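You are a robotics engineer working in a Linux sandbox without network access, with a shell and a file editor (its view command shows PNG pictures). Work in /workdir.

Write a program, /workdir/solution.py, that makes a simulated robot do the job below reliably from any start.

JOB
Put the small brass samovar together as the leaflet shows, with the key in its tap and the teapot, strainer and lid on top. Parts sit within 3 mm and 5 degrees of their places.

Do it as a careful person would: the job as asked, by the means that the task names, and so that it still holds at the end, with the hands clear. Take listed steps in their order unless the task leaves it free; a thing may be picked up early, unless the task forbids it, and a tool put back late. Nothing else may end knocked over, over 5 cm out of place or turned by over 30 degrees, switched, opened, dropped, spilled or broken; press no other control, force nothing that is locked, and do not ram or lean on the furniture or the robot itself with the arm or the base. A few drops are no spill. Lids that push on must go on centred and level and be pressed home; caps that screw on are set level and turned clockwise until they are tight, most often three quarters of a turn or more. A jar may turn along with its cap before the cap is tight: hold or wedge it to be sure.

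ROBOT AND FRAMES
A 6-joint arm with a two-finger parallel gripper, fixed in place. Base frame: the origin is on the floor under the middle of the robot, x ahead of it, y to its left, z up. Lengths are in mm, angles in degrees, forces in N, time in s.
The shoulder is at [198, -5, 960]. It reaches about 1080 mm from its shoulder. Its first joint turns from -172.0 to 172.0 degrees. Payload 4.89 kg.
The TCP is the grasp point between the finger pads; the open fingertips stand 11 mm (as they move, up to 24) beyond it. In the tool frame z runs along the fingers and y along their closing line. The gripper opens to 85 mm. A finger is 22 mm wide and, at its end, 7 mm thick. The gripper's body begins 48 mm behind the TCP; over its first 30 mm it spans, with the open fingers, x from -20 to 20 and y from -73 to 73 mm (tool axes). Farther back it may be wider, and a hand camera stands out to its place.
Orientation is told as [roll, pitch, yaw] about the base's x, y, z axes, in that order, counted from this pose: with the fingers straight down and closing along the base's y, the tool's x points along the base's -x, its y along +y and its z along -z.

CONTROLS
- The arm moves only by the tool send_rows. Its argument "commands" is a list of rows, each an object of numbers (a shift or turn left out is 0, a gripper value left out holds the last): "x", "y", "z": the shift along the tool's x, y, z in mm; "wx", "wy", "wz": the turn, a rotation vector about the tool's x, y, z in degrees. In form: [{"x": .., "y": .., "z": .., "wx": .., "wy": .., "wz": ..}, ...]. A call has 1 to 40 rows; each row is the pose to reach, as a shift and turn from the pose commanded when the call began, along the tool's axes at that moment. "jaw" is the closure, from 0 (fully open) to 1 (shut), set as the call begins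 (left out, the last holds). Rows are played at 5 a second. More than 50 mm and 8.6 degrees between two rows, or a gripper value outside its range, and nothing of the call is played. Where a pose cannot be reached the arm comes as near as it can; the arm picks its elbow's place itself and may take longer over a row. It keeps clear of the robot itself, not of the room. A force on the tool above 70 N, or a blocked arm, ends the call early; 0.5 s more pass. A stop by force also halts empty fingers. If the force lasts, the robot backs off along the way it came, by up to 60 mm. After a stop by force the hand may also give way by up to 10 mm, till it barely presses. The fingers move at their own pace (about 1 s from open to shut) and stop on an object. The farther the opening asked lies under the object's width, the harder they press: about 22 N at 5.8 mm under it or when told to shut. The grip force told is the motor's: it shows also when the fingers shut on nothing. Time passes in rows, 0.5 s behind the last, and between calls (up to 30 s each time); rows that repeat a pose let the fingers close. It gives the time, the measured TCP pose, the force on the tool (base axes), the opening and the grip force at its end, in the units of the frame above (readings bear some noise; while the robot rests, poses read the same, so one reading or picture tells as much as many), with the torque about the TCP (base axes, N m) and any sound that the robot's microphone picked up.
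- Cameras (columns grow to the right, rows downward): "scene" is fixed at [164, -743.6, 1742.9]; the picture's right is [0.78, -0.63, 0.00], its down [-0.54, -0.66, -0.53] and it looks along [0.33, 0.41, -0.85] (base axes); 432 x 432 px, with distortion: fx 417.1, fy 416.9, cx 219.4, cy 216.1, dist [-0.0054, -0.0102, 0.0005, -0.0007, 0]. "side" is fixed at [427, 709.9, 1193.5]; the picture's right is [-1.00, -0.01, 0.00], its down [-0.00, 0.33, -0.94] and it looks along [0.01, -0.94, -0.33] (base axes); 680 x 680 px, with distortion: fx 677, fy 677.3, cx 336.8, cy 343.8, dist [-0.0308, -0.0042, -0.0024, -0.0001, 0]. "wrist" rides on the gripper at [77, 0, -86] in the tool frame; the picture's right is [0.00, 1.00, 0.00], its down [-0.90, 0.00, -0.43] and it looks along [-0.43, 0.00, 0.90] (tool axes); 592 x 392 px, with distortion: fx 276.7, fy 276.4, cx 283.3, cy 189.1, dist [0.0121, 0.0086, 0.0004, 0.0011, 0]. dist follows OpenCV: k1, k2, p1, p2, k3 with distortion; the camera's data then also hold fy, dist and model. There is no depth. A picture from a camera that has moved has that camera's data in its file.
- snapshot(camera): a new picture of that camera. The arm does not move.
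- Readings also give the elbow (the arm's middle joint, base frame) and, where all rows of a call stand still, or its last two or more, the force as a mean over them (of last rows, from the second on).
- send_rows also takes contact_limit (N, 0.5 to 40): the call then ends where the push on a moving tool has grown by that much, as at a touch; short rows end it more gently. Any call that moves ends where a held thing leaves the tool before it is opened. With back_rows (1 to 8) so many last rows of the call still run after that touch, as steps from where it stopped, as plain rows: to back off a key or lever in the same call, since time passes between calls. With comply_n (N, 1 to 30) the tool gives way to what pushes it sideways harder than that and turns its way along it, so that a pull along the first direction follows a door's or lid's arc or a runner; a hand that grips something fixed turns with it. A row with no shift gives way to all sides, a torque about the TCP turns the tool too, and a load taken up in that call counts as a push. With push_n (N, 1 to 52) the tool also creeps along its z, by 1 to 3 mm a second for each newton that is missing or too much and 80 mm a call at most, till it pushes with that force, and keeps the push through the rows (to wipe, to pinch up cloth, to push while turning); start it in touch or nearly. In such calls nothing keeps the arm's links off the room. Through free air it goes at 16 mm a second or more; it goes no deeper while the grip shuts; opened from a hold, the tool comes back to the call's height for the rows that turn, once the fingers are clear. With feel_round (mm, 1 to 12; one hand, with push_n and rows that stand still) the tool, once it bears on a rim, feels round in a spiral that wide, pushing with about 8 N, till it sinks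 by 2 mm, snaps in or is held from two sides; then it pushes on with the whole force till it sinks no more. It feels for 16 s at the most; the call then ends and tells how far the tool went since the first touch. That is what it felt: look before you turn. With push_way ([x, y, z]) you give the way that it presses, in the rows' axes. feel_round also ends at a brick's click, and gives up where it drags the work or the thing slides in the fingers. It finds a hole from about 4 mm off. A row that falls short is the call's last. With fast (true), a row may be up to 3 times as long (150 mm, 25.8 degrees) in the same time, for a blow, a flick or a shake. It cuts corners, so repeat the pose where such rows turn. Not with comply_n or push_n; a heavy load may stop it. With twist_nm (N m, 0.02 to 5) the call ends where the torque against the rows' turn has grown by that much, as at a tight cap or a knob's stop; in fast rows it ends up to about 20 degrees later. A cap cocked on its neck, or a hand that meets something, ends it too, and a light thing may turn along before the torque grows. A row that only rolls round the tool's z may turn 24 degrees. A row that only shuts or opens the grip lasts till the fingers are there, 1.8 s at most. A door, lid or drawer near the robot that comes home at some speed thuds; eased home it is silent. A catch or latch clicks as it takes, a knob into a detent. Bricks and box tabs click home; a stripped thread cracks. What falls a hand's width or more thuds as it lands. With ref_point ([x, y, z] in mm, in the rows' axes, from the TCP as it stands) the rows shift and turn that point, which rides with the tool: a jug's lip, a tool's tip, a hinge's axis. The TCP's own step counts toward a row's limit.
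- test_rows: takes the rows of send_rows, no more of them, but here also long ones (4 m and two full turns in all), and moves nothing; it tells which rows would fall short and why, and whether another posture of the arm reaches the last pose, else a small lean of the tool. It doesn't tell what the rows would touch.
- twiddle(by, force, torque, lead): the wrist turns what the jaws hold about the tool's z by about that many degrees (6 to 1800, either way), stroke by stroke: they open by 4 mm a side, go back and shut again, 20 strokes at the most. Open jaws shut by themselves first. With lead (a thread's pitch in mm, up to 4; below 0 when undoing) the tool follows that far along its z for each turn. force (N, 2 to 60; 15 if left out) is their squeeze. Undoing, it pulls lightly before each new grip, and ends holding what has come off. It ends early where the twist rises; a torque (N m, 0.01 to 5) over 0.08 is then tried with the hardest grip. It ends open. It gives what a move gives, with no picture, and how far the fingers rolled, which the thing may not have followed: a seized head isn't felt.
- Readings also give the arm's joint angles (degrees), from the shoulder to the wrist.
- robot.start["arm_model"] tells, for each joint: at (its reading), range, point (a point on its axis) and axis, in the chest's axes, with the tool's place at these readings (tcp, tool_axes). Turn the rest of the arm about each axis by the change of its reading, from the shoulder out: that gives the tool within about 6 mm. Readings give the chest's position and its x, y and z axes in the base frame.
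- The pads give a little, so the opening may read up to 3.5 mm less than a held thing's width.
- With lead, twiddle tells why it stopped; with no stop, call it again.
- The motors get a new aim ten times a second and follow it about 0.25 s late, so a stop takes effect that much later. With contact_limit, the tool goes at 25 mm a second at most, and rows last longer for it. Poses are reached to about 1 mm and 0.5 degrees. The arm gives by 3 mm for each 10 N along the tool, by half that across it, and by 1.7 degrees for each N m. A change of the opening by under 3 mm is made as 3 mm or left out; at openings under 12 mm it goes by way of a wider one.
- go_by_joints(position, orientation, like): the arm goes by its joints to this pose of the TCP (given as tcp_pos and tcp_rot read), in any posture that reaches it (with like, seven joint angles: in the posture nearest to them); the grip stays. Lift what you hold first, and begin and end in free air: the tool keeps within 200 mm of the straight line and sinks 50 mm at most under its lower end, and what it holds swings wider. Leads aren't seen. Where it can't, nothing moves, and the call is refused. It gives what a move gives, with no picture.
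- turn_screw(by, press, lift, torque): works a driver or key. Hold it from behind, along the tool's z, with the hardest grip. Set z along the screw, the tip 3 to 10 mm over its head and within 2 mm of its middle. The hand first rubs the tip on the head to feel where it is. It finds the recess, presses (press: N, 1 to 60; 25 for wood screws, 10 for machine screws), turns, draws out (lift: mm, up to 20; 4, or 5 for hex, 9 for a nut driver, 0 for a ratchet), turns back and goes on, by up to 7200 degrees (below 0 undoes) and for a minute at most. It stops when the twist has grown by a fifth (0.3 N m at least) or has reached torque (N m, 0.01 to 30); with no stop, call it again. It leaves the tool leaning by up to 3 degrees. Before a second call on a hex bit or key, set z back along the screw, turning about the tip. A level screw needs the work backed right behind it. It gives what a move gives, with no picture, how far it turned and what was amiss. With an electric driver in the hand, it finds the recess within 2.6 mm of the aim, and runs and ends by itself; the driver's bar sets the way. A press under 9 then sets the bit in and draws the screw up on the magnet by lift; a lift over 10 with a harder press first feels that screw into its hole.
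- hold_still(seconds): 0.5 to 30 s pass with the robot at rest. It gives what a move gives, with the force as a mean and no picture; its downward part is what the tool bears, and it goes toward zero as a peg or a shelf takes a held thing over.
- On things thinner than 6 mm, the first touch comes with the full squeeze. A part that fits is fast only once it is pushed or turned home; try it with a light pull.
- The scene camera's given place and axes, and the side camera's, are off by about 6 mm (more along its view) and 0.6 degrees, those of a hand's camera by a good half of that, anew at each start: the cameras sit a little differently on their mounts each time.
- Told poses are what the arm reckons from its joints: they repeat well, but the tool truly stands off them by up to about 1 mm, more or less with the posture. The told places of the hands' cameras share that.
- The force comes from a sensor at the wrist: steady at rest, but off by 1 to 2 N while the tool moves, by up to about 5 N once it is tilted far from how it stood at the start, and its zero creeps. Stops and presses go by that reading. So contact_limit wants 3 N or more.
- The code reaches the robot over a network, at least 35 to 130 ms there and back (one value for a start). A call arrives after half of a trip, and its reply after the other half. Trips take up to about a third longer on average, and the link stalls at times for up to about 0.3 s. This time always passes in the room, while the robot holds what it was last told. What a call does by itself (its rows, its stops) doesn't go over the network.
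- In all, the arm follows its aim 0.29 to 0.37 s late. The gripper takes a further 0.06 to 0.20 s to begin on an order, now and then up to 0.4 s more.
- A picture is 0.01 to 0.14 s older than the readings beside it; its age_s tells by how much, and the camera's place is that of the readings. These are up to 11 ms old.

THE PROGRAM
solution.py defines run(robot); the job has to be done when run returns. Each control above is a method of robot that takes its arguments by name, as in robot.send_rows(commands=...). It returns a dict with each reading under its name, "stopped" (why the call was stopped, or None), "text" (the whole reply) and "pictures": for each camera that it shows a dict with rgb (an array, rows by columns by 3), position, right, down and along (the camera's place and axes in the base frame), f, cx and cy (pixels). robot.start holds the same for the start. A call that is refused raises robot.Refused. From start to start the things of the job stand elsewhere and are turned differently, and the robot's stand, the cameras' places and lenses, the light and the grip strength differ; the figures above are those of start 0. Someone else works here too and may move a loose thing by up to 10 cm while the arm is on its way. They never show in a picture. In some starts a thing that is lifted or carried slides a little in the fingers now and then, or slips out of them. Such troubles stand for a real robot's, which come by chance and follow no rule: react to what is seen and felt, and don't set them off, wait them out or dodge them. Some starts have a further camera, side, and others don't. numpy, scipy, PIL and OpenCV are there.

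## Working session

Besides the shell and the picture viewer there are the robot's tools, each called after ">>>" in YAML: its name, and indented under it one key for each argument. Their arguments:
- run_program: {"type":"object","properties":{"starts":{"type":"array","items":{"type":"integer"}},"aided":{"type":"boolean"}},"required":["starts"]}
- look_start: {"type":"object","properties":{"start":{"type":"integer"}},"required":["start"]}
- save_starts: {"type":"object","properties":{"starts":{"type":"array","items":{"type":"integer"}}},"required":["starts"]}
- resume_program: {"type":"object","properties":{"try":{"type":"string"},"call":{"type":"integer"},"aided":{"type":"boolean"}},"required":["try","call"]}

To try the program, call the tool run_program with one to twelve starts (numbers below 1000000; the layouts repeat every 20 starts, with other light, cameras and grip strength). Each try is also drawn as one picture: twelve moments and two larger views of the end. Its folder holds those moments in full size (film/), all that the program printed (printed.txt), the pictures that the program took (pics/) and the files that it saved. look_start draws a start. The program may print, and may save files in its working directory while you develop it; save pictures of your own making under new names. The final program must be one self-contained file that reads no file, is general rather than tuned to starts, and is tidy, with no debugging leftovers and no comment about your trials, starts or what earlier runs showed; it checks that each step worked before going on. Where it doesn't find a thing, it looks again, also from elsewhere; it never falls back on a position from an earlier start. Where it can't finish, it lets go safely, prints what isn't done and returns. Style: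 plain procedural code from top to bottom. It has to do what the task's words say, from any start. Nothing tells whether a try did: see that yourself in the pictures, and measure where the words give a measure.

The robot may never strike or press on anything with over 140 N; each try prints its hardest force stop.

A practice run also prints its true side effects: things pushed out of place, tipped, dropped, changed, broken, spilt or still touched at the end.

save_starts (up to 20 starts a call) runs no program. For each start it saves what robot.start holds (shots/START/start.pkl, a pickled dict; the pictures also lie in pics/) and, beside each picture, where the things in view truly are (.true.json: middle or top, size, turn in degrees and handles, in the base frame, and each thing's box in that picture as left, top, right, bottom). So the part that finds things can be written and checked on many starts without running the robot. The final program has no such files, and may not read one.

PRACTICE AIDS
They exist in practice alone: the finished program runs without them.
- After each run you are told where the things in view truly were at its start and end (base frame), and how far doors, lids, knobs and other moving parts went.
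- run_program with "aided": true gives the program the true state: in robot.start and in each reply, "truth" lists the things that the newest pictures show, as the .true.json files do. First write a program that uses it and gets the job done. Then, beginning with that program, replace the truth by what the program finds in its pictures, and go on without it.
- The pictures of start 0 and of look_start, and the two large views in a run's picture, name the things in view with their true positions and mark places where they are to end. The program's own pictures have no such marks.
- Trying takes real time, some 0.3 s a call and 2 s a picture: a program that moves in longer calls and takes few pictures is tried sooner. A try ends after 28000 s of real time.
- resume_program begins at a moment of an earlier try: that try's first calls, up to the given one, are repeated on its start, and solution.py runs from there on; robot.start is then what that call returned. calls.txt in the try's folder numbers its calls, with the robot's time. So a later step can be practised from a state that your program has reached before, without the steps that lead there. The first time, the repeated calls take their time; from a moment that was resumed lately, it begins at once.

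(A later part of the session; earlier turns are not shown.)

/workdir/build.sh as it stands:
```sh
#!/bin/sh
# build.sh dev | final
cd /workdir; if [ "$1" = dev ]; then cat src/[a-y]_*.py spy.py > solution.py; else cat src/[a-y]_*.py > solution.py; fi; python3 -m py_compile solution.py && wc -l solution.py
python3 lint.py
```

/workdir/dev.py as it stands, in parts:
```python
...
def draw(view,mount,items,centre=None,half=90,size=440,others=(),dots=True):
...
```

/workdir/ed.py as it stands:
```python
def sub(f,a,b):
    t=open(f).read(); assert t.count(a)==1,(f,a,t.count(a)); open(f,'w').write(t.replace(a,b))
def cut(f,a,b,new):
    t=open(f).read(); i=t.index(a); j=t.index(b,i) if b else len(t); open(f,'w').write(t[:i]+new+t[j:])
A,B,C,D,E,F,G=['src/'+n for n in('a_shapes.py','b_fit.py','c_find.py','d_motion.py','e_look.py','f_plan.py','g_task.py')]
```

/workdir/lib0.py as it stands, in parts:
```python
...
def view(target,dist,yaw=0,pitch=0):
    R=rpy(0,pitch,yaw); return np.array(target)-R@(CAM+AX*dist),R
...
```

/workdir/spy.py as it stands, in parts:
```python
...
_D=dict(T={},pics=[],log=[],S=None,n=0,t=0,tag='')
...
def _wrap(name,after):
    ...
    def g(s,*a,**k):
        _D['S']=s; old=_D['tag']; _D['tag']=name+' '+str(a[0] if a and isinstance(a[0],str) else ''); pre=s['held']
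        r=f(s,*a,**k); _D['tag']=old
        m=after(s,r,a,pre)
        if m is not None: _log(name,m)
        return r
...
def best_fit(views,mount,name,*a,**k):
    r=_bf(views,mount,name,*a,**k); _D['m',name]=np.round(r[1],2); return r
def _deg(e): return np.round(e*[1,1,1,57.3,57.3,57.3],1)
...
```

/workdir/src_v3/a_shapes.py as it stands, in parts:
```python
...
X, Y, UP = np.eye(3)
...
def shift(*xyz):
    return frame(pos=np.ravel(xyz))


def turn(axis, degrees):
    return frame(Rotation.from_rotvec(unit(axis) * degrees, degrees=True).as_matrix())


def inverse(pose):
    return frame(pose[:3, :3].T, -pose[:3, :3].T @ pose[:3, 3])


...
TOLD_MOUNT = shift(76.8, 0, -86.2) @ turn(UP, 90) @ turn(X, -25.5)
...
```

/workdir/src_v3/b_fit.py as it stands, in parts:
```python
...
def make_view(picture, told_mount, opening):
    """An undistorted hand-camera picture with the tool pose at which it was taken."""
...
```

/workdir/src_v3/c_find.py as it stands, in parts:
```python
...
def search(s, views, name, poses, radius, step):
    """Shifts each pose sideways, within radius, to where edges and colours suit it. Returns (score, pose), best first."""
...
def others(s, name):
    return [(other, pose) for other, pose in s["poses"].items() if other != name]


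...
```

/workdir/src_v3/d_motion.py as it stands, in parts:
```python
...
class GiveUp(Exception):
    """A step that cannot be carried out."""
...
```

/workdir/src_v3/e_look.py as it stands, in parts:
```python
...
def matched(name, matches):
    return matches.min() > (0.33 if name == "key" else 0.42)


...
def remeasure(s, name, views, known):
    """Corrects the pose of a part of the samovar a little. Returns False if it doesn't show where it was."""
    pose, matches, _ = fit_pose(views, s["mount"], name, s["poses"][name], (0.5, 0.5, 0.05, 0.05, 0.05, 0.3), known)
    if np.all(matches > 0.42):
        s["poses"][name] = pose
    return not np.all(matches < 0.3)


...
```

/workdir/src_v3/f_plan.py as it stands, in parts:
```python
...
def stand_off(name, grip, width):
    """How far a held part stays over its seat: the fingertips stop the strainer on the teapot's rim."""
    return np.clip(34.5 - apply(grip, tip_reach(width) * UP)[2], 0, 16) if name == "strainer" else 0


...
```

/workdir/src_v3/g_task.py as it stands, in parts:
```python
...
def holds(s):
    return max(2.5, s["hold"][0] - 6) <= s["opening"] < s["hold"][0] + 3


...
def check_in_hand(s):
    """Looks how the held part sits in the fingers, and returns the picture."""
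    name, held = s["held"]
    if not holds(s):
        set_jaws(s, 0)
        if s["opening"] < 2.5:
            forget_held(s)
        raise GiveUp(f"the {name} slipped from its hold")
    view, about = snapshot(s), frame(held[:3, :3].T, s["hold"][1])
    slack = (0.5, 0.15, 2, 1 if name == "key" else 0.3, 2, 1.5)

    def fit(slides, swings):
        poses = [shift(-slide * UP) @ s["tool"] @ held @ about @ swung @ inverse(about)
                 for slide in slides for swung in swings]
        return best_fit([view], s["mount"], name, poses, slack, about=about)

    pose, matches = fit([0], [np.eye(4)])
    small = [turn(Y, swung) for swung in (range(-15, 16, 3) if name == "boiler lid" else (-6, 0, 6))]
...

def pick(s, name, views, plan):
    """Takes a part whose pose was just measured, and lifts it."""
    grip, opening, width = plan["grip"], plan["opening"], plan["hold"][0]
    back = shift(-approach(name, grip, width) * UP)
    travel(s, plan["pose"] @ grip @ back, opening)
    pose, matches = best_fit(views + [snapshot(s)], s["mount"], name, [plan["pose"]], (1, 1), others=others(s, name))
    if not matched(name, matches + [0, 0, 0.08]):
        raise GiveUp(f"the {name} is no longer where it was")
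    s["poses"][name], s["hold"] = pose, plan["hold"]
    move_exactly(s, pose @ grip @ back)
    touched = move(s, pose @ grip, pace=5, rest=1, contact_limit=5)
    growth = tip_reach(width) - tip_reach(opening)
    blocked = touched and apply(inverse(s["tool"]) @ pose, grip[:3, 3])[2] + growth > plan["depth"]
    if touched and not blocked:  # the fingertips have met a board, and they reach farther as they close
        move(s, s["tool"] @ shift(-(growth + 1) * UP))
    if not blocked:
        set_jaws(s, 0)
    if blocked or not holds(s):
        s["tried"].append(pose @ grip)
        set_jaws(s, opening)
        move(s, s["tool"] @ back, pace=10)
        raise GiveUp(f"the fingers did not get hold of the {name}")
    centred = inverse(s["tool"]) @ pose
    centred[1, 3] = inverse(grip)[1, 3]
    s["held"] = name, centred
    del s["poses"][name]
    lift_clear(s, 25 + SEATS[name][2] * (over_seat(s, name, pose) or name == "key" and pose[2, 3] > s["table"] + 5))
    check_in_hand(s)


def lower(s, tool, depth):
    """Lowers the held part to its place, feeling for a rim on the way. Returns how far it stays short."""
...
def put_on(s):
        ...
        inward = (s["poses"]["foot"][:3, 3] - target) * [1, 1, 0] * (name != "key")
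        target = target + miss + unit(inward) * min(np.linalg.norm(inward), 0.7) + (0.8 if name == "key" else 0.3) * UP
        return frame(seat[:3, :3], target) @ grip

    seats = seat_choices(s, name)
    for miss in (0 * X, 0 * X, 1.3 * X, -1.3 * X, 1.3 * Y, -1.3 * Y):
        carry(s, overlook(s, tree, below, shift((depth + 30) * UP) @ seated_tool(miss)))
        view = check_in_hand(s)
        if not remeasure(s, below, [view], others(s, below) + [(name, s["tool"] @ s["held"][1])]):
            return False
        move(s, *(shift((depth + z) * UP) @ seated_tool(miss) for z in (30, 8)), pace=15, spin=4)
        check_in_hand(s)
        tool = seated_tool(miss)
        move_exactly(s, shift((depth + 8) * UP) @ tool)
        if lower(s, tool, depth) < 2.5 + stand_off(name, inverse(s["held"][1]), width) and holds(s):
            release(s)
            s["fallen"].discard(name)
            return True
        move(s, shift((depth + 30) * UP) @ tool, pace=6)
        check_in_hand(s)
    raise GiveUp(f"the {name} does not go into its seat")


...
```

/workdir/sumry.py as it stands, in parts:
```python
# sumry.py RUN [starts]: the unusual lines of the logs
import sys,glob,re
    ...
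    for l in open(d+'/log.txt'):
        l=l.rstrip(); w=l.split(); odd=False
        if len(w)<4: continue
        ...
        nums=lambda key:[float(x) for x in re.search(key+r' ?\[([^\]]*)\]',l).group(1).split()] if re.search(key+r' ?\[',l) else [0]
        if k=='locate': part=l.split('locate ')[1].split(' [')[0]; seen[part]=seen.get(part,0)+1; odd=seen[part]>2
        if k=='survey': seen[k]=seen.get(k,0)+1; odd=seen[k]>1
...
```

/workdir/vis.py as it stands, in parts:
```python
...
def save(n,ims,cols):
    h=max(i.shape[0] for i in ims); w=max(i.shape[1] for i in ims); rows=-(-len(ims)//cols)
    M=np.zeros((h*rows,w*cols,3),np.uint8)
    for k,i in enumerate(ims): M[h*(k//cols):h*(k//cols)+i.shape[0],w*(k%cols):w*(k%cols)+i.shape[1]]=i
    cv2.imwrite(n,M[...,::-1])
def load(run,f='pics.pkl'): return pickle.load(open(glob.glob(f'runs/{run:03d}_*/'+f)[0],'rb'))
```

View /tmp/show.png

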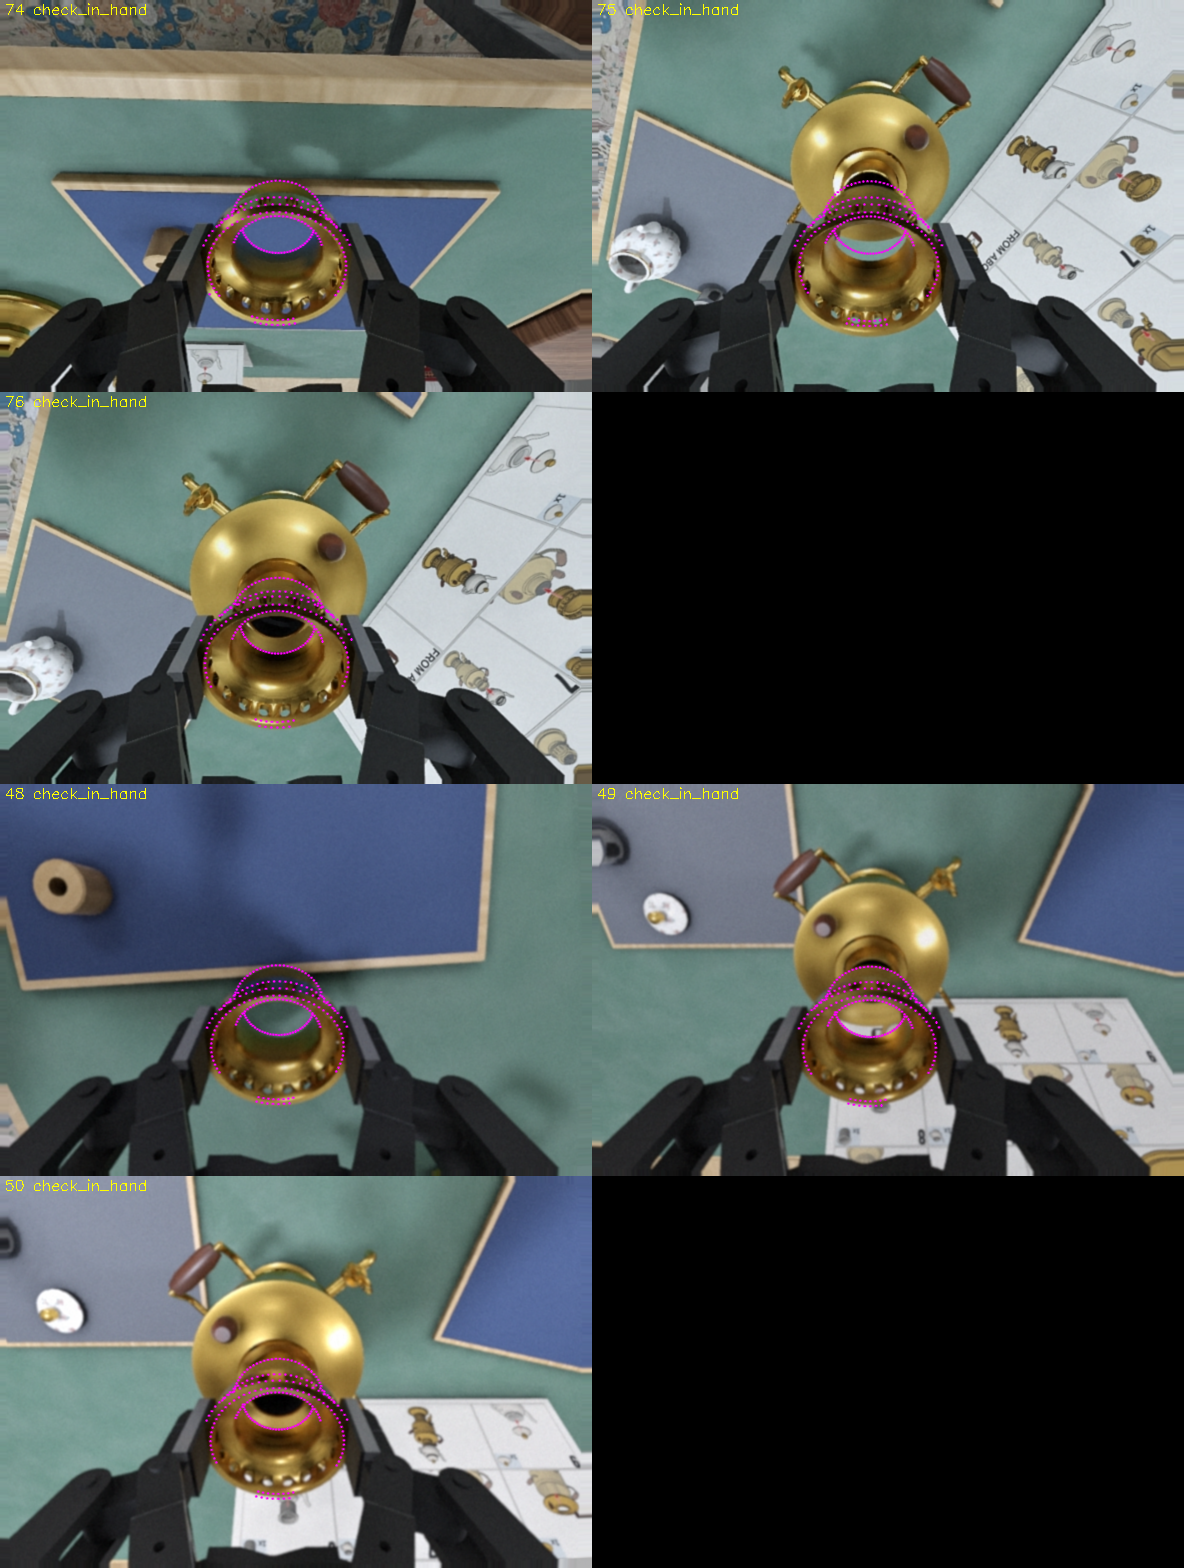

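```bash
cd /workdir && python3 - <<'E'
from ed import *
cut(G,'''    slack = (0.5, 0.15, 2, 1 if name == "key"''','''def pick(''','''
    def improved(fit, gain, slides, swings, give):
        poses = [shift(-slide * UP) @ s["tool"] @ held @ about @ swung @ inverse(about)
                 for slide in slides for swung in swings]
        slack = (0.4, 0.15, 2, 1 if name == "key" else 0.3, give, 1.2)
        other = best_fit([view], s["mount"], name, poses, slack, about=about)
        return other if other[1][0] > fit[1][0] + gain else fit

    swings = [turn(Y, swung) for swung in (range(-15, 16, 3) if name == "boiler lid" else (-6, 0, 6))]
    fit = improved((None, [-1]), 0, [0], [np.eye(4)], 0.4)
    fit = improved(fit, 0.02, (-8, -5, -2, 2, 4, 6, 8, 11), [np.eye(4)], 0.4)
    fit = improved(fit, 0.08, (0, 5), swings + [turn(X, -9), turn(X, 9)] * (name == "key"), 2)
    if not matched(name, fit[1]):
        fit = improved(fit, 0.08, (0, 6, 14), [turn(Y, swung) for swung in range(-90, 91, 6)], 2)
    if matched(name, fit[1] + 0.03):
        s["held"] = name, inverse(s["tool"]) @ fit[0]
    elif name not in s["fallen"]:
        s["fallen"].add(name)
        raise GiveUp(f"the {name} has shifted in the hand")
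    return view


''')
sub(G,'''        if not remeasure(s, below, [view], others(s, below) + [(name, s["tool"] @ s["held"][1])]):
            return False
''','''        in_place = remeasure(s, below, [view], others(s, below) + [(name, s["tool"] @ s["held"][1])])
        if not in_place and name not in s["fallen"]:
            return False
''')
sub(G,'''        if lower(s, tool, depth) < 2.5 + stand_off(name, inverse(s["held"][1]), width) and holds(s):
''','''        short = lower(s, tool, depth) - stand_off(name, inverse(s["held"][1]), width)
        if short < (2.5 if name == "boiler lid" else min(depth, 9) - 3.5) and holds(s):
''')
sub(E,"return not np.all(matches < 0.3)","return not np.all(matches < 0.26)")
sub('spy.py',"_D['m',name]=np.round(r[1],2); return r","_D['m',name]=np.maximum(np.round(r[1],2),_D.get(('m',name),0)) if len(views)==1 else 0; return r")
sub('spy.py',"pre=s['held']\n","pre=s['held']\n        if name=='check_in_hand': _D['m',pre[0]]=0\n")
sub('sumry.py',"or not min(map(float,re.search(r'\\[([^\\]]*)\\] n',l.split('remeasure')[1])[1].split()))>0.36","or min(map(float,re.search(r'\\[([^\\]]*)\\] n',l.split('remeasure')[1])[1].split()))<0.31")
sub('sumry.py',"odd=seen[part]>2","odd=False")
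sub('sumry.py',"        if odd:","        if odd and 'put together' not in l:")
E
./build.sh dev
```

```text
1746 solution.py
dups [] unused []
shadow visible_edges {'others'}
shadow fit_pose {'others'}
unused local let_go {None}
long [510, 955, 1376]
```

>>> run_program:
  starts: [170,171,172,173,174,175,176,177,178,179]
  aided: true

```text
start 170: the program ran to its end; ended at 567 s after 283 calls; force stops 0; side effects: none; picture: runs/026_start170/film.png
truly, at the start (base frame, mm): samovar foot middle [733.0, -220.0, 763.0], turned 55.0 degrees; fire grate middle [651.0, -425.0, 766.0], turned 123.0 degrees; samovar boiler middle [734.0, 0.0, 819.0], turned -22.0 degrees; tap key middle [595.0, -95.0, 774.0], turned -29.0 degrees; boiler lid middle [762.0, -477.0, 768.0], turned -90.0 degrees; teapot crown middle [577.0, 157.0, 765.0], turned 1.0 degrees; small rose teapot middle [633.0, -580.0, 781.0], turned -90.0 degrees; tea strainer middle [718.0, -622.0, 767.0], turned -90.0 degrees; small rose teapot lid middle [812.0, -696.0, 756.0], turned -13.0 degrees
truly, at the end (base frame, mm): samovar foot middle [656.0, -191.0, 763.0], turned 53.0 degrees; fire grate middle [656.0, -191.0, 793.0], turned 128.0 degrees; samovar boiler middle [632.0, -182.0, 872.0], turned -110.0 degrees; tap key middle [581.0, -164.0, 852.0], turned 70.0 degrees; boiler lid middle [656.0, -192.0, 919.0], turned -110.0 degrees; teapot crown middle [656.0, -191.0, 945.0], turned -160.0 degrees; small rose teapot middle [656.0, -189.0, 986.0], turned -110.0 degrees; tea strainer middle [656.0, -192.0, 1002.0], turned -60.0 degrees; small rose teapot lid middle [657.0, -191.0, 1029.0], turned 3.0 degrees
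The samovar is put together.

start 171: the program ran to its end; ended at 647 s after 302 calls; force stops 0; side effects: none; picture: runs/026_start171/film.png
truly, at the start (base frame, mm): samovar foot middle [630.0, -77.0, 763.0], turned -179.0 degrees; fire grate middle [553.0, -339.0, 766.0], turned -77.0 degrees; samovar boiler middle [678.0, 171.0, 819.0], turned -92.0 degrees; tap key middle [672.0, 40.0, 774.0], turned -73.0 degrees; boiler lid middle [717.0, -291.0, 768.0], turned 140.0 degrees; teapot crown middle [521.0, 194.0, 767.0], turned -111.0 degrees; small rose teapot middle [545.0, -552.0, 778.0], turned -171.0 degrees; tea strainer middle [612.0, -432.0, 767.0], turned 127.0 degrees; small rose teapot lid middle [745.0, -521.0, 765.0], turned -113.0 degrees
truly, at the end (base frame, mm): samovar foot middle [630.0, -77.0, 763.0], turned -179.0 degrees; fire grate middle [629.0, -77.0, 793.0], turned -52.0 degrees; samovar boiler middle [606.0, -90.0, 872.0], turned -60.0 degrees; tap key middle [561.0, -116.0, 852.0], turned 121.0 degrees; boiler lid middle [629.0, -76.0, 919.0], turned 121.0 degrees; teapot crown middle [629.0, -76.0, 945.0], turned -130.0 degrees; small rose teapot middle [628.0, -74.0, 986.0], turned -59.0 degrees; tea strainer middle [630.0, -77.0, 1002.0], turned 153.0 degrees; small rose teapot lid middle [630.0, -77.0, 1029.0], turned -92.0 degrees
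Trying again: the key slipped from its hold.
The samovar is put together.

start 172: the program ran to its end; ended at 653 s after 313 calls; force stops 0; side effects: none; picture: runs/026_start172/film.png
truly, at the start (base frame, mm): samovar foot middle [548.0, -165.0, 763.0], turned 58.0 degrees; fire grate middle [413.0, -360.0, 766.0], turned -133.0 degrees; samovar boiler middle [604.0, 195.0, 819.0], turned 109.0 degrees; tap key middle [427.0, 0.0, 774.0], turned -161.0 degrees; boiler lid middle [613.0, -330.0, 768.0], turned -105.0 degrees; teapot crown middle [391.0, 157.0, 763.0], turned -129.0 degrees; small rose teapot middle [447.0, -539.0, 781.0], turned -3.0 degrees; tea strainer middle [615.0, -448.0, 767.0], turned 125.0 degrees; small rose teapot lid middle [570.0, -563.0, 765.0], turned -107.0 degrees; grey felt board middle [551.0, -447.0, 744.0], turned -89.0 degrees
truly, at the end (base frame, mm): samovar foot middle [548.0, -165.0, 763.0], turned 58.0 degrees; fire grate middle [547.0, -165.0, 793.0], turned -114.0 degrees; samovar boiler middle [522.0, -157.0, 872.0], turned -107.0 degrees; tap key middle [471.0, -142.0, 852.0], turned -106.0 degrees; boiler lid middle [547.0, -165.0, 919.0], turned -106.0 degrees; teapot crown middle [548.0, -165.0, 945.0], turned 123.0 degrees; small rose teapot middle [548.0, -163.0, 986.0], turned -106.0 degrees; tea strainer middle [548.0, -164.0, 1002.0], turned 151.0 degrees; small rose teapot lid middle [548.0, -164.0, 1029.0], turned -72.0 degrees
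Trying again: the crown slipped from its hold.
Trying again: the strainer slipped from its hold.
The samovar is put together.

start 173: the program ran to its end; ended at 592 s after 295 calls; force stops 0; side effects: none; picture: runs/026_start173/film.png
truly, at the start (base frame, mm): samovar foot middle [698.0, -202.0, 763.0], turned 176.0 degrees; fire grate middle [598.0, -347.0, 766.0], turned 74.0 degrees; samovar boiler middle [773.0, 59.0, 819.0], turned 18.0 degrees; tap key middle [650.0, 214.0, 774.0], turned -5.0 degrees; boiler lid middle [764.0, -370.0, 768.0], turned -119.0 degrees; teapot crown middle [571.0, 240.0, 765.0], turned 73.0 degrees; small rose teapot middle [584.0, -530.0, 781.0], turned 74.0 degrees; tea strainer middle [687.0, -568.0, 767.0], turned -30.0 degrees; small rose teapot lid middle [806.0, -565.0, 765.0], turned 36.0 degrees; blue felt board middle [711.0, 168.0, 755.0], turned -98.0 degrees
truly, at the end (base frame, mm): samovar foot middle [698.0, -202.0, 763.0], turned 176.0 degrees; fire grate middle [697.0, -203.0, 793.0], turned 92.0 degrees; samovar boiler middle [674.0, -193.0, 872.0], turned -111.0 degrees; tap key middle [624.0, -175.0, 852.0], turned -111.0 degrees; boiler lid middle [699.0, -203.0, 919.0], turned -111.0 degrees; teapot crown middle [698.0, -203.0, 945.0], turned 2.0 degrees; small rose teapot middle [698.0, -201.0, 986.0], turned -111.0 degrees; tea strainer middle [697.0, -204.0, 1002.0], turned -16.0 degrees; small rose teapot lid middle [697.0, -203.0, 1029.0], turned 46.0 degrees
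Trying again: the grate slipped from its hold.
The samovar is put together.

start 174: the program ran to its end; ended at 522 s after 266 calls; force stops 0; side effects: none; picture: runs/026_start174/film.png
truly, at the start (base frame, mm): samovar foot middle [577.0, -175.0, 763.0], turned 83.0 degrees; fire grate middle [539.0, -318.0, 766.0], turned -128.0 degrees; samovar boiler middle [642.0, 66.0, 819.0], turned -177.0 degrees; tap key middle [593.0, 273.0, 774.0], turned 46.0 degrees; boiler lid middle [655.0, -338.0, 768.0], turned -85.0 degrees; teapot crown middle [453.0, 281.0, 763.0], turned 120.0 degrees; small rose teapot middle [500.0, -469.0, 781.0], turned 92.0 degrees; tea strainer middle [623.0, -467.0, 767.0], turned 27.0 degrees; small rose teapot lid middle [706.0, -474.0, 765.0], turned -85.0 degrees; grey felt board middle [601.0, -403.0, 744.0], turned -85.0 degrees
truly, at the end (base frame, mm): samovar foot middle [577.0, -175.0, 763.0], turned 83.0 degrees; fire grate middle [576.0, -175.0, 793.0], turned -123.0 degrees; samovar boiler middle [553.0, -167.0, 872.0], turned -110.0 degrees; tap key middle [503.0, -149.0, 852.0], turned 70.0 degrees; boiler lid middle [576.0, -176.0, 919.0], turned -110.0 degrees; teapot crown middle [576.0, -175.0, 945.0], turned 95.0 degrees; small rose teapot middle [577.0, -173.0, 986.0], turned -110.0 degrees; tea strainer middle [576.0, -175.0, 1002.0], turned 46.0 degrees; small rose teapot lid middle [577.0, -175.0, 1029.0], turned -71.0 degrees
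The samovar is put together.

start 175: the program ran to its end; ended at 620 s after 307 calls; force stops 0; side effects: none; picture: runs/026_start175/film.png
truly, at the start (base frame, mm): samovar foot middle [495.0, -193.0, 763.0], turned -165.0 degrees; fire grate middle [380.0, -337.0, 766.0], turned 142.0 degrees; samovar boiler middle [530.0, 34.0, 819.0], turned 114.0 degrees; tap key middle [372.0, 215.0, 765.0], turned 177.0 degrees; boiler lid middle [537.0, -393.0, 768.0], turned 177.0 degrees; teapot crown middle [363.0, 136.0, 767.0], turned 150.0 degrees; small rose teapot middle [505.0, -562.0, 781.0], turned -87.0 degrees; tea strainer middle [604.0, -605.0, 763.0], turned -11.0 degrees; small rose teapot lid middle [590.0, -540.0, 765.0], turned -93.0 degrees; blue felt board middle [471.0, 75.0, 755.0], turned -90.0 degrees
truly, at the end (base frame, mm): samovar foot middle [495.0, -193.0, 763.0], turned -165.0 degrees; fire grate middle [495.0, -193.0, 793.0], turned 162.0 degrees; samovar boiler middle [472.0, -184.0, 872.0], turned -110.0 degrees; tap key middle [422.0, -166.0, 852.0], turned 70.0 degrees; boiler lid middle [495.0, -192.0, 919.0], turned 70.0 degrees; teapot crown middle [495.0, -193.0, 945.0], turned 81.0 degrees; small rose teapot middle [496.0, -190.0, 986.0], turned -110.0 degrees; tea strainer middle [495.0, -192.0, 1002.0], turned -1.0 degrees; small rose teapot lid middle [495.0, -192.0, 1029.0], turned -63.0 degrees
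The samovar is put together.

start 176: the program ran to its end; ended at 553 s after 291 calls; force stops 0; side effects: none; picture: runs/026_start176/film.png
truly, at the start (base frame, mm): samovar foot middle [734.0, -137.0, 763.0], turned -160.0 degrees; fire grate middle [498.0, -307.0, 766.0], turned 33.0 degrees; samovar boiler middle [722.0, 72.0, 819.0], turned 138.0 degrees; tap key middle [552.0, 304.0, 765.0], turned -166.0 degrees; boiler lid middle [676.0, -330.0, 768.0], turned -90.0 degrees; teapot crown middle [494.0, 169.0, 763.0], turned 175.0 degrees; small rose teapot middle [546.0, -433.0, 781.0], turned -90.0 degrees; tea strainer middle [645.0, -508.0, 767.0], turned -78.0 degrees; small rose teapot lid middle [729.0, -442.0, 765.0], turned -167.0 degrees; blue felt board middle [651.0, 168.0, 755.0], turned -90.0 degrees
truly, at the end (base frame, mm): samovar foot middle [734.0, -137.0, 763.0], turned -160.0 degrees; fire grate middle [735.0, -137.0, 793.0], turned 58.0 degrees; samovar boiler middle [709.0, -133.0, 872.0], turned -100.0 degrees; tap key middle [657.0, -124.0, 852.0], turned -100.0 degrees; boiler lid middle [735.0, -138.0, 919.0], turned 80.0 degrees; teapot crown middle [735.0, -137.0, 945.0], turned 115.0 degrees; small rose teapot middle [735.0, -134.0, 986.0], turned -99.0 degrees; tea strainer middle [735.0, -137.0, 1002.0], turned -56.0 degrees; small rose teapot lid middle [735.0, -136.0, 1029.0], turned -142.0 degrees; samovar leaflet middle [985.0, -92.0, 873.0], turned -89.0 degrees
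The samovar is put together.

start 177: the program ran to its end; ended at 631 s after 312 calls; force stops 0; side effects: none; picture: runs/026_start177/film.png
truly, at the start (base frame, mm): samovar foot middle [520.0, -252.0, 763.0], turned -100.0 degrees; fire grate middle [379.0, -540.0, 766.0], turned -75.0 degrees; samovar boiler middle [579.0, 21.0, 819.0], turned 99.0 degrees; tap key middle [372.0, -117.0, 765.0], turned -42.0 degrees; boiler lid middle [553.0, -531.0, 768.0], turned 107.0 degrees; teapot crown middle [403.0, 66.0, 767.0], turned -174.0 degrees; small rose teapot middle [416.0, -683.0, 781.0], turned -92.0 degrees; tea strainer middle [499.0, -728.0, 767.0], turned -92.0 degrees; small rose teapot lid middle [549.0, -649.0, 765.0], turned 171.0 degrees
truly, at the end (base frame, mm): samovar foot middle [520.0, -252.0, 763.0], turned -100.0 degrees; fire grate middle [519.0, -252.0, 793.0], turned -39.0 degrees; samovar boiler middle [496.0, -239.0, 872.0], turned -120.0 degrees; tap key middle [449.0, -212.0, 852.0], turned 60.0 degrees; boiler lid middle [518.0, -252.0, 919.0], turned 60.0 degrees; teapot crown middle [518.0, -252.0, 945.0], turned 121.0 degrees; small rose teapot middle [519.0, -250.0, 986.0], turned -120.0 degrees; tea strainer middle [518.0, -252.0, 1002.0], turned -74.0 degrees; small rose teapot lid middle [518.0, -252.0, 1029.0], turned -166.0 degrees
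Trying again: the teapot lid is no longer where it was.
The samovar is put together.

start 178: the program ran to its end; ended at 655 s after 327 calls; force stops 0; side effects: none; picture: runs/026_start178/film.png
truly, at the start (base frame, mm): samovar foot middle [575.0, -320.0, 763.0], turned 2.0 degrees; fire grate middle [490.0, -532.0, 766.0], turned 91.0 degrees; samovar boiler middle [629.0, 90.0, 819.0], turned -161.0 degrees; tap key middle [616.0, -71.0, 774.0], turned -157.0 degrees; boiler lid middle [632.0, -577.0, 768.0], turned -90.0 degrees; teapot crown middle [651.0, -155.0, 767.0], turned 174.0 degrees; small rose teapot middle [488.0, -709.0, 781.0], turned -80.0 degrees; tea strainer middle [588.0, -722.0, 767.0], turned -90.0 degrees; small rose teapot lid middle [671.0, -716.0, 765.0], turned -90.0 degrees
truly, at the end (base frame, mm): samovar foot middle [575.0, -320.0, 763.0], turned 2.0 degrees; fire grate middle [574.0, -320.0, 793.0], turned 111.0 degrees; samovar boiler middle [552.0, -306.0, 872.0], turned -121.0 degrees; tap key middle [506.0, -278.0, 852.0], turned -121.0 degrees; boiler lid middle [574.0, -320.0, 919.0], turned -121.0 degrees; teapot crown middle [574.0, -320.0, 945.0], turned 122.0 degrees; small rose teapot middle [576.0, -318.0, 986.0], turned -120.0 degrees; tea strainer middle [575.0, -321.0, 1002.0], turned -70.0 degrees; small rose teapot lid middle [574.0, -321.0, 1029.0], turned -70.0 degrees
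Trying again: the key has shifted in the hand.
The samovar is put together.

start 179: the program ran to its end; ended at 498 s after 267 calls; force stops 0; side effects: none; picture: runs/026_start179/film.png
truly, at the start (base frame, mm): samovar foot middle [723.0, -123.0, 763.0], turned -57.0 degrees; fire grate middle [492.0, -300.0, 763.0], turned -83.0 degrees; samovar boiler middle [664.0, 115.0, 819.0], turned 58.0 degrees; tap key middle [494.0, 181.0, 765.0], turned -70.0 degrees; boiler lid middle [618.0, -288.0, 768.0], turned 166.0 degrees; teapot crown middle [559.0, 309.0, 763.0], turned 11.0 degrees; small rose teapot middle [578.0, -443.0, 781.0], turned -90.0 degrees; tea strainer middle [745.0, -526.0, 767.0], turned -24.0 degrees; small rose teapot lid middle [760.0, -444.0, 765.0], turned 36.0 degrees; blue felt board middle [679.0, 159.0, 755.0], turned -91.0 degrees
truly, at the end (base frame, mm): samovar foot middle [723.0, -123.0, 763.0], turned -57.0 degrees; fire grate middle [722.0, -123.0, 793.0], turned -102.0 degrees; samovar boiler middle [696.0, -118.0, 872.0], turned -100.0 degrees; tap key middle [643.0, -109.0, 852.0], turned -100.0 degrees; boiler lid middle [722.0, -123.0, 919.0], turned 79.0 degrees; teapot crown middle [722.0, -123.0, 945.0], turned -137.0 degrees; small rose teapot middle [722.0, -120.0, 986.0], turned -100.0 degrees; tea strainer middle [722.0, -123.0, 1002.0], turned -2.0 degrees; small rose teapot lid middle [722.0, -122.0, 1029.0], turned 59.0 degrees; samovar leaflet middle [993.0, -69.0, 873.0], turned -105.0 degrees
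The samovar is put together.
```

```bash
cd /workdir; rm -rf src_v3; cp -r src src_v3; python3 sumry.py 026 | cut -c1-175
```

```text
== runs/026_start170 The samovar is put together.
   key | [106 p36 226s] plan_move lean 25 pick 25 direct True cost 48 w 30 depth 18.0 open 44
   teapot lid | [257 p76 519s] plan_move lean 30 pick 30 direct True cost 81 w 14 depth 4.0 open 28
== runs/026_start171 The samovar is put together.
   grate | [49 p18 125s] lower short 6.0 force [-1.1 1.4 1.9]
   boiler | [84 p28 184s] check_in_hand w 36.1 [0.48] change [ 0. -0.3 1.5 -0.1 -0.3 -0.3] err[ 2. 0.1 -0.2] tilt 0.3/1 dyaw -0.5
   key | [114 p35 248s] STOP stopped in row 14: the held thing left the tool; [0.3, 0.5, -0.4]
   key | [115 p35 250s] forget_held tool [771. 3. 889.]
   key | [115 p35 250s] PRINT Trying again: the key slipped from its hold.
   key | [135 p42 328s] check_in_hand w 29.7 [0.68] change [ 0.1 -0. 1.6 0.4 0. 0.1] err[ 0.3 0.2 -0.6] tilt 0.5/1 dyaw -0.0
== runs/026_start172 The samovar is put together.
   boiler | [76 p25 172s] check_in_hand w 35.2 [0.47] change [ 0.1 0.1 0.5 0. -0. 0. ] err[0.8 1.5 0.6] tilt 0.2/1 dyaw -4.1
   boiler | [78 p26 176s] check_in_hand w 35.2 [0.48] change [-0.2 0.1 5.3 0. 0.3 -0.4] err[1.9 0.9 0. ] tilt 0.3/0 dyaw -3.6
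   crown | [163 p48 339s] STOP stopped in row 16: the held thing left the tool; [0.6, -0.2, -1.1]
   crown | [164 p48 341s] forget_held tool [546. 15. 833.]
   crown | [164 p48 341s] PRINT Trying again: the crown slipped from its hold.
   strainer | [244 p72 508s] STOP stopped in row 13: the held thing left the tool; [0.5, 0.5, 0.0]
   strainer | [245 p72 509s] forget_held tool [ 548. -345. 1046.]
   strainer | [245 p72 509s] PRINT Trying again: the strainer slipped from its hold.
   teapot lid | [312 p92 651s] remeasure ok strainer [0.58 0.24] n [46, 46]
== runs/026_start173 The samovar is put together.
   grate | [39 p15 103s] STOP stopped in row 5: the held thing left the tool; [-0.7, -0.1, -0.9]
   grate | [40 p15 104s] STOP stopped in row 1: the held thing left the tool; [-0.4, 0.2, -0.6]
   grate | [40 p15 104s] forget_held tool [ 598. -346. 807.]
   grate | [40 p15 104s] PRINT Trying again: the grate slipped from its hold.
   boiler lid | [156 p50 333s] remeasure ok boiler [0.29] n [104]
   teapot | [217 p66 451s] check_in_hand w 76.2 [0.65] change [ 0. 0. 3.3 -0.1 0.1 -0.1] err[-0.2 0.4 0.7] tilt 0.1/1 dyaw -0.5
== runs/026_start174 The samovar is put together.
   boiler lid | [130 p41 273s] remeasure ok boiler [0.27] n [99]
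   teapot lid | [250 p73 497s] check_in_hand w 13.6 [0.84] change [ 0.1 0.1 1.7 -0.1 0. -0. ] err[ 0.5 0.1 -0.6] tilt 0.1/1 dyaw 0.0
== runs/026_start175 The samovar is put together.
   boiler lid | [132 p41 283s] remeasure MOVED boiler [0.25] n [99]
   boiler lid | [140 p42 302s] put_down tool [711. 53. 821.]
   boiler lid | [148 p46 315s] find_samovar tool [ 480. -196. 1014.]
== runs/026_start176 The samovar is put together.
   boiler | [76 p26 168s] check_in_hand w 35.9 [0.53] change [ 0. 0. -0. -0. -0. -0.] err[ 2.7 -0.4 0.6] tilt 0.4/0 dyaw 0.3
   boiler lid | [151 p48 306s] lower short 21.1 force [ 0.4 -0.3 1.6]
== runs/026_start177 The samovar is put together.
   boiler lid | [130 p41 279s] remeasure MOVED boiler [0.24] n [111]
   boiler lid | [138 p42 298s] lower short 2.1 force [ 0.2 -1.1 -0.1]
   boiler lid | [140 p42 301s] put_down tool [ 498. -497. 822.]
   boiler lid | [148 p46 314s] find_samovar tool [ 499. -254. 1019.]
   boiler lid | [163 p51 350s] remeasure ok boiler [0.29] n [104]
   teapot lid | [273 p81 562s] PRINT Trying again: the teapot lid is no longer where it was.
== runs/026_start178 The samovar is put together.
   boiler | [81 p26 178s] lower short 3.0 force [-0.1 -0.1 1.8]
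   key | [108 p34 228s] lower short 12.2 force [-0.9 0.8 1.8]
   key | [125 p39 255s] locate key [0.42 0.65] seat [ 3.5 0.3 13.7 1. ] err[-0.1 -0. -1.4] tilt 13.7/0 dyaw 0.9
   key | [134 p41 274s] PRINT Trying again: the key has shifted in the hand.
   key | [136 p42 280s] check_in_hand w 30.5 [0.27] change [0. 0. 0. 0. 0. 0.] err[-0.2 1. -2.4] tilt 0.2/13 dyaw 0.1
   key | [142 p42 294s] put_down tool [535. 116. 830.]
   key | [150 p46 310s] plan_move lean 35 pick 65 direct True cost 208 w 30 depth 3.5 open 44
   boiler lid | [191 p57 399s] remeasure ok boiler [0.29] n [93]
== runs/026_start179 The samovar is put together.
    | [28 p12 49s] take_stock table 740.4 mount [ 0.7 -0.6 0.2 -0.4 -0.1 0.2] missing ['holder']
   key | [104 p33 213s] check_in_hand w 29.6 [0.65] change [ 0.2 -0. 3.9 -0.7 -0. 0.3] err[ 0.3 -0.2 1.3] tilt 0.7/1 dyaw -0.7
```

```bash
cd /workdir && cat > t26.py <<'E'
import sys
exec(open('dev.py').read())
ims=[]
for d,i,n,nxt in (('026_start175',41,'boiler',0),('026_start177',41,'boiler',0),('026_start174',41,'boiler',0),('026_start178',38,'key',2),('026_start178',39,'key',1),('026_start178',34,'key',0)):
    S,pics=pickle.load(open(f'runs/{d}/pics.pkl','rb')); q=pics[i]; view=make_view(q,TOLD_MOUNT,q['w']); P=pics[i+nxt]['poses']
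    oth=[(k,v) for k,v in P.items() if k!=n]+([(q['held'][0],view['tool']@q['held'][1])] if q['held'] else [])
    if i==34: n='boiler'; oth=[]
    ims.append(draw(view,q['mount'],[(n,P[n])],half=150 if n=='boiler' else 50,size=520,others=oth))
save('/tmp/show.png',ims,3)
E
python3 t26.py
```

```text
(no output)
```

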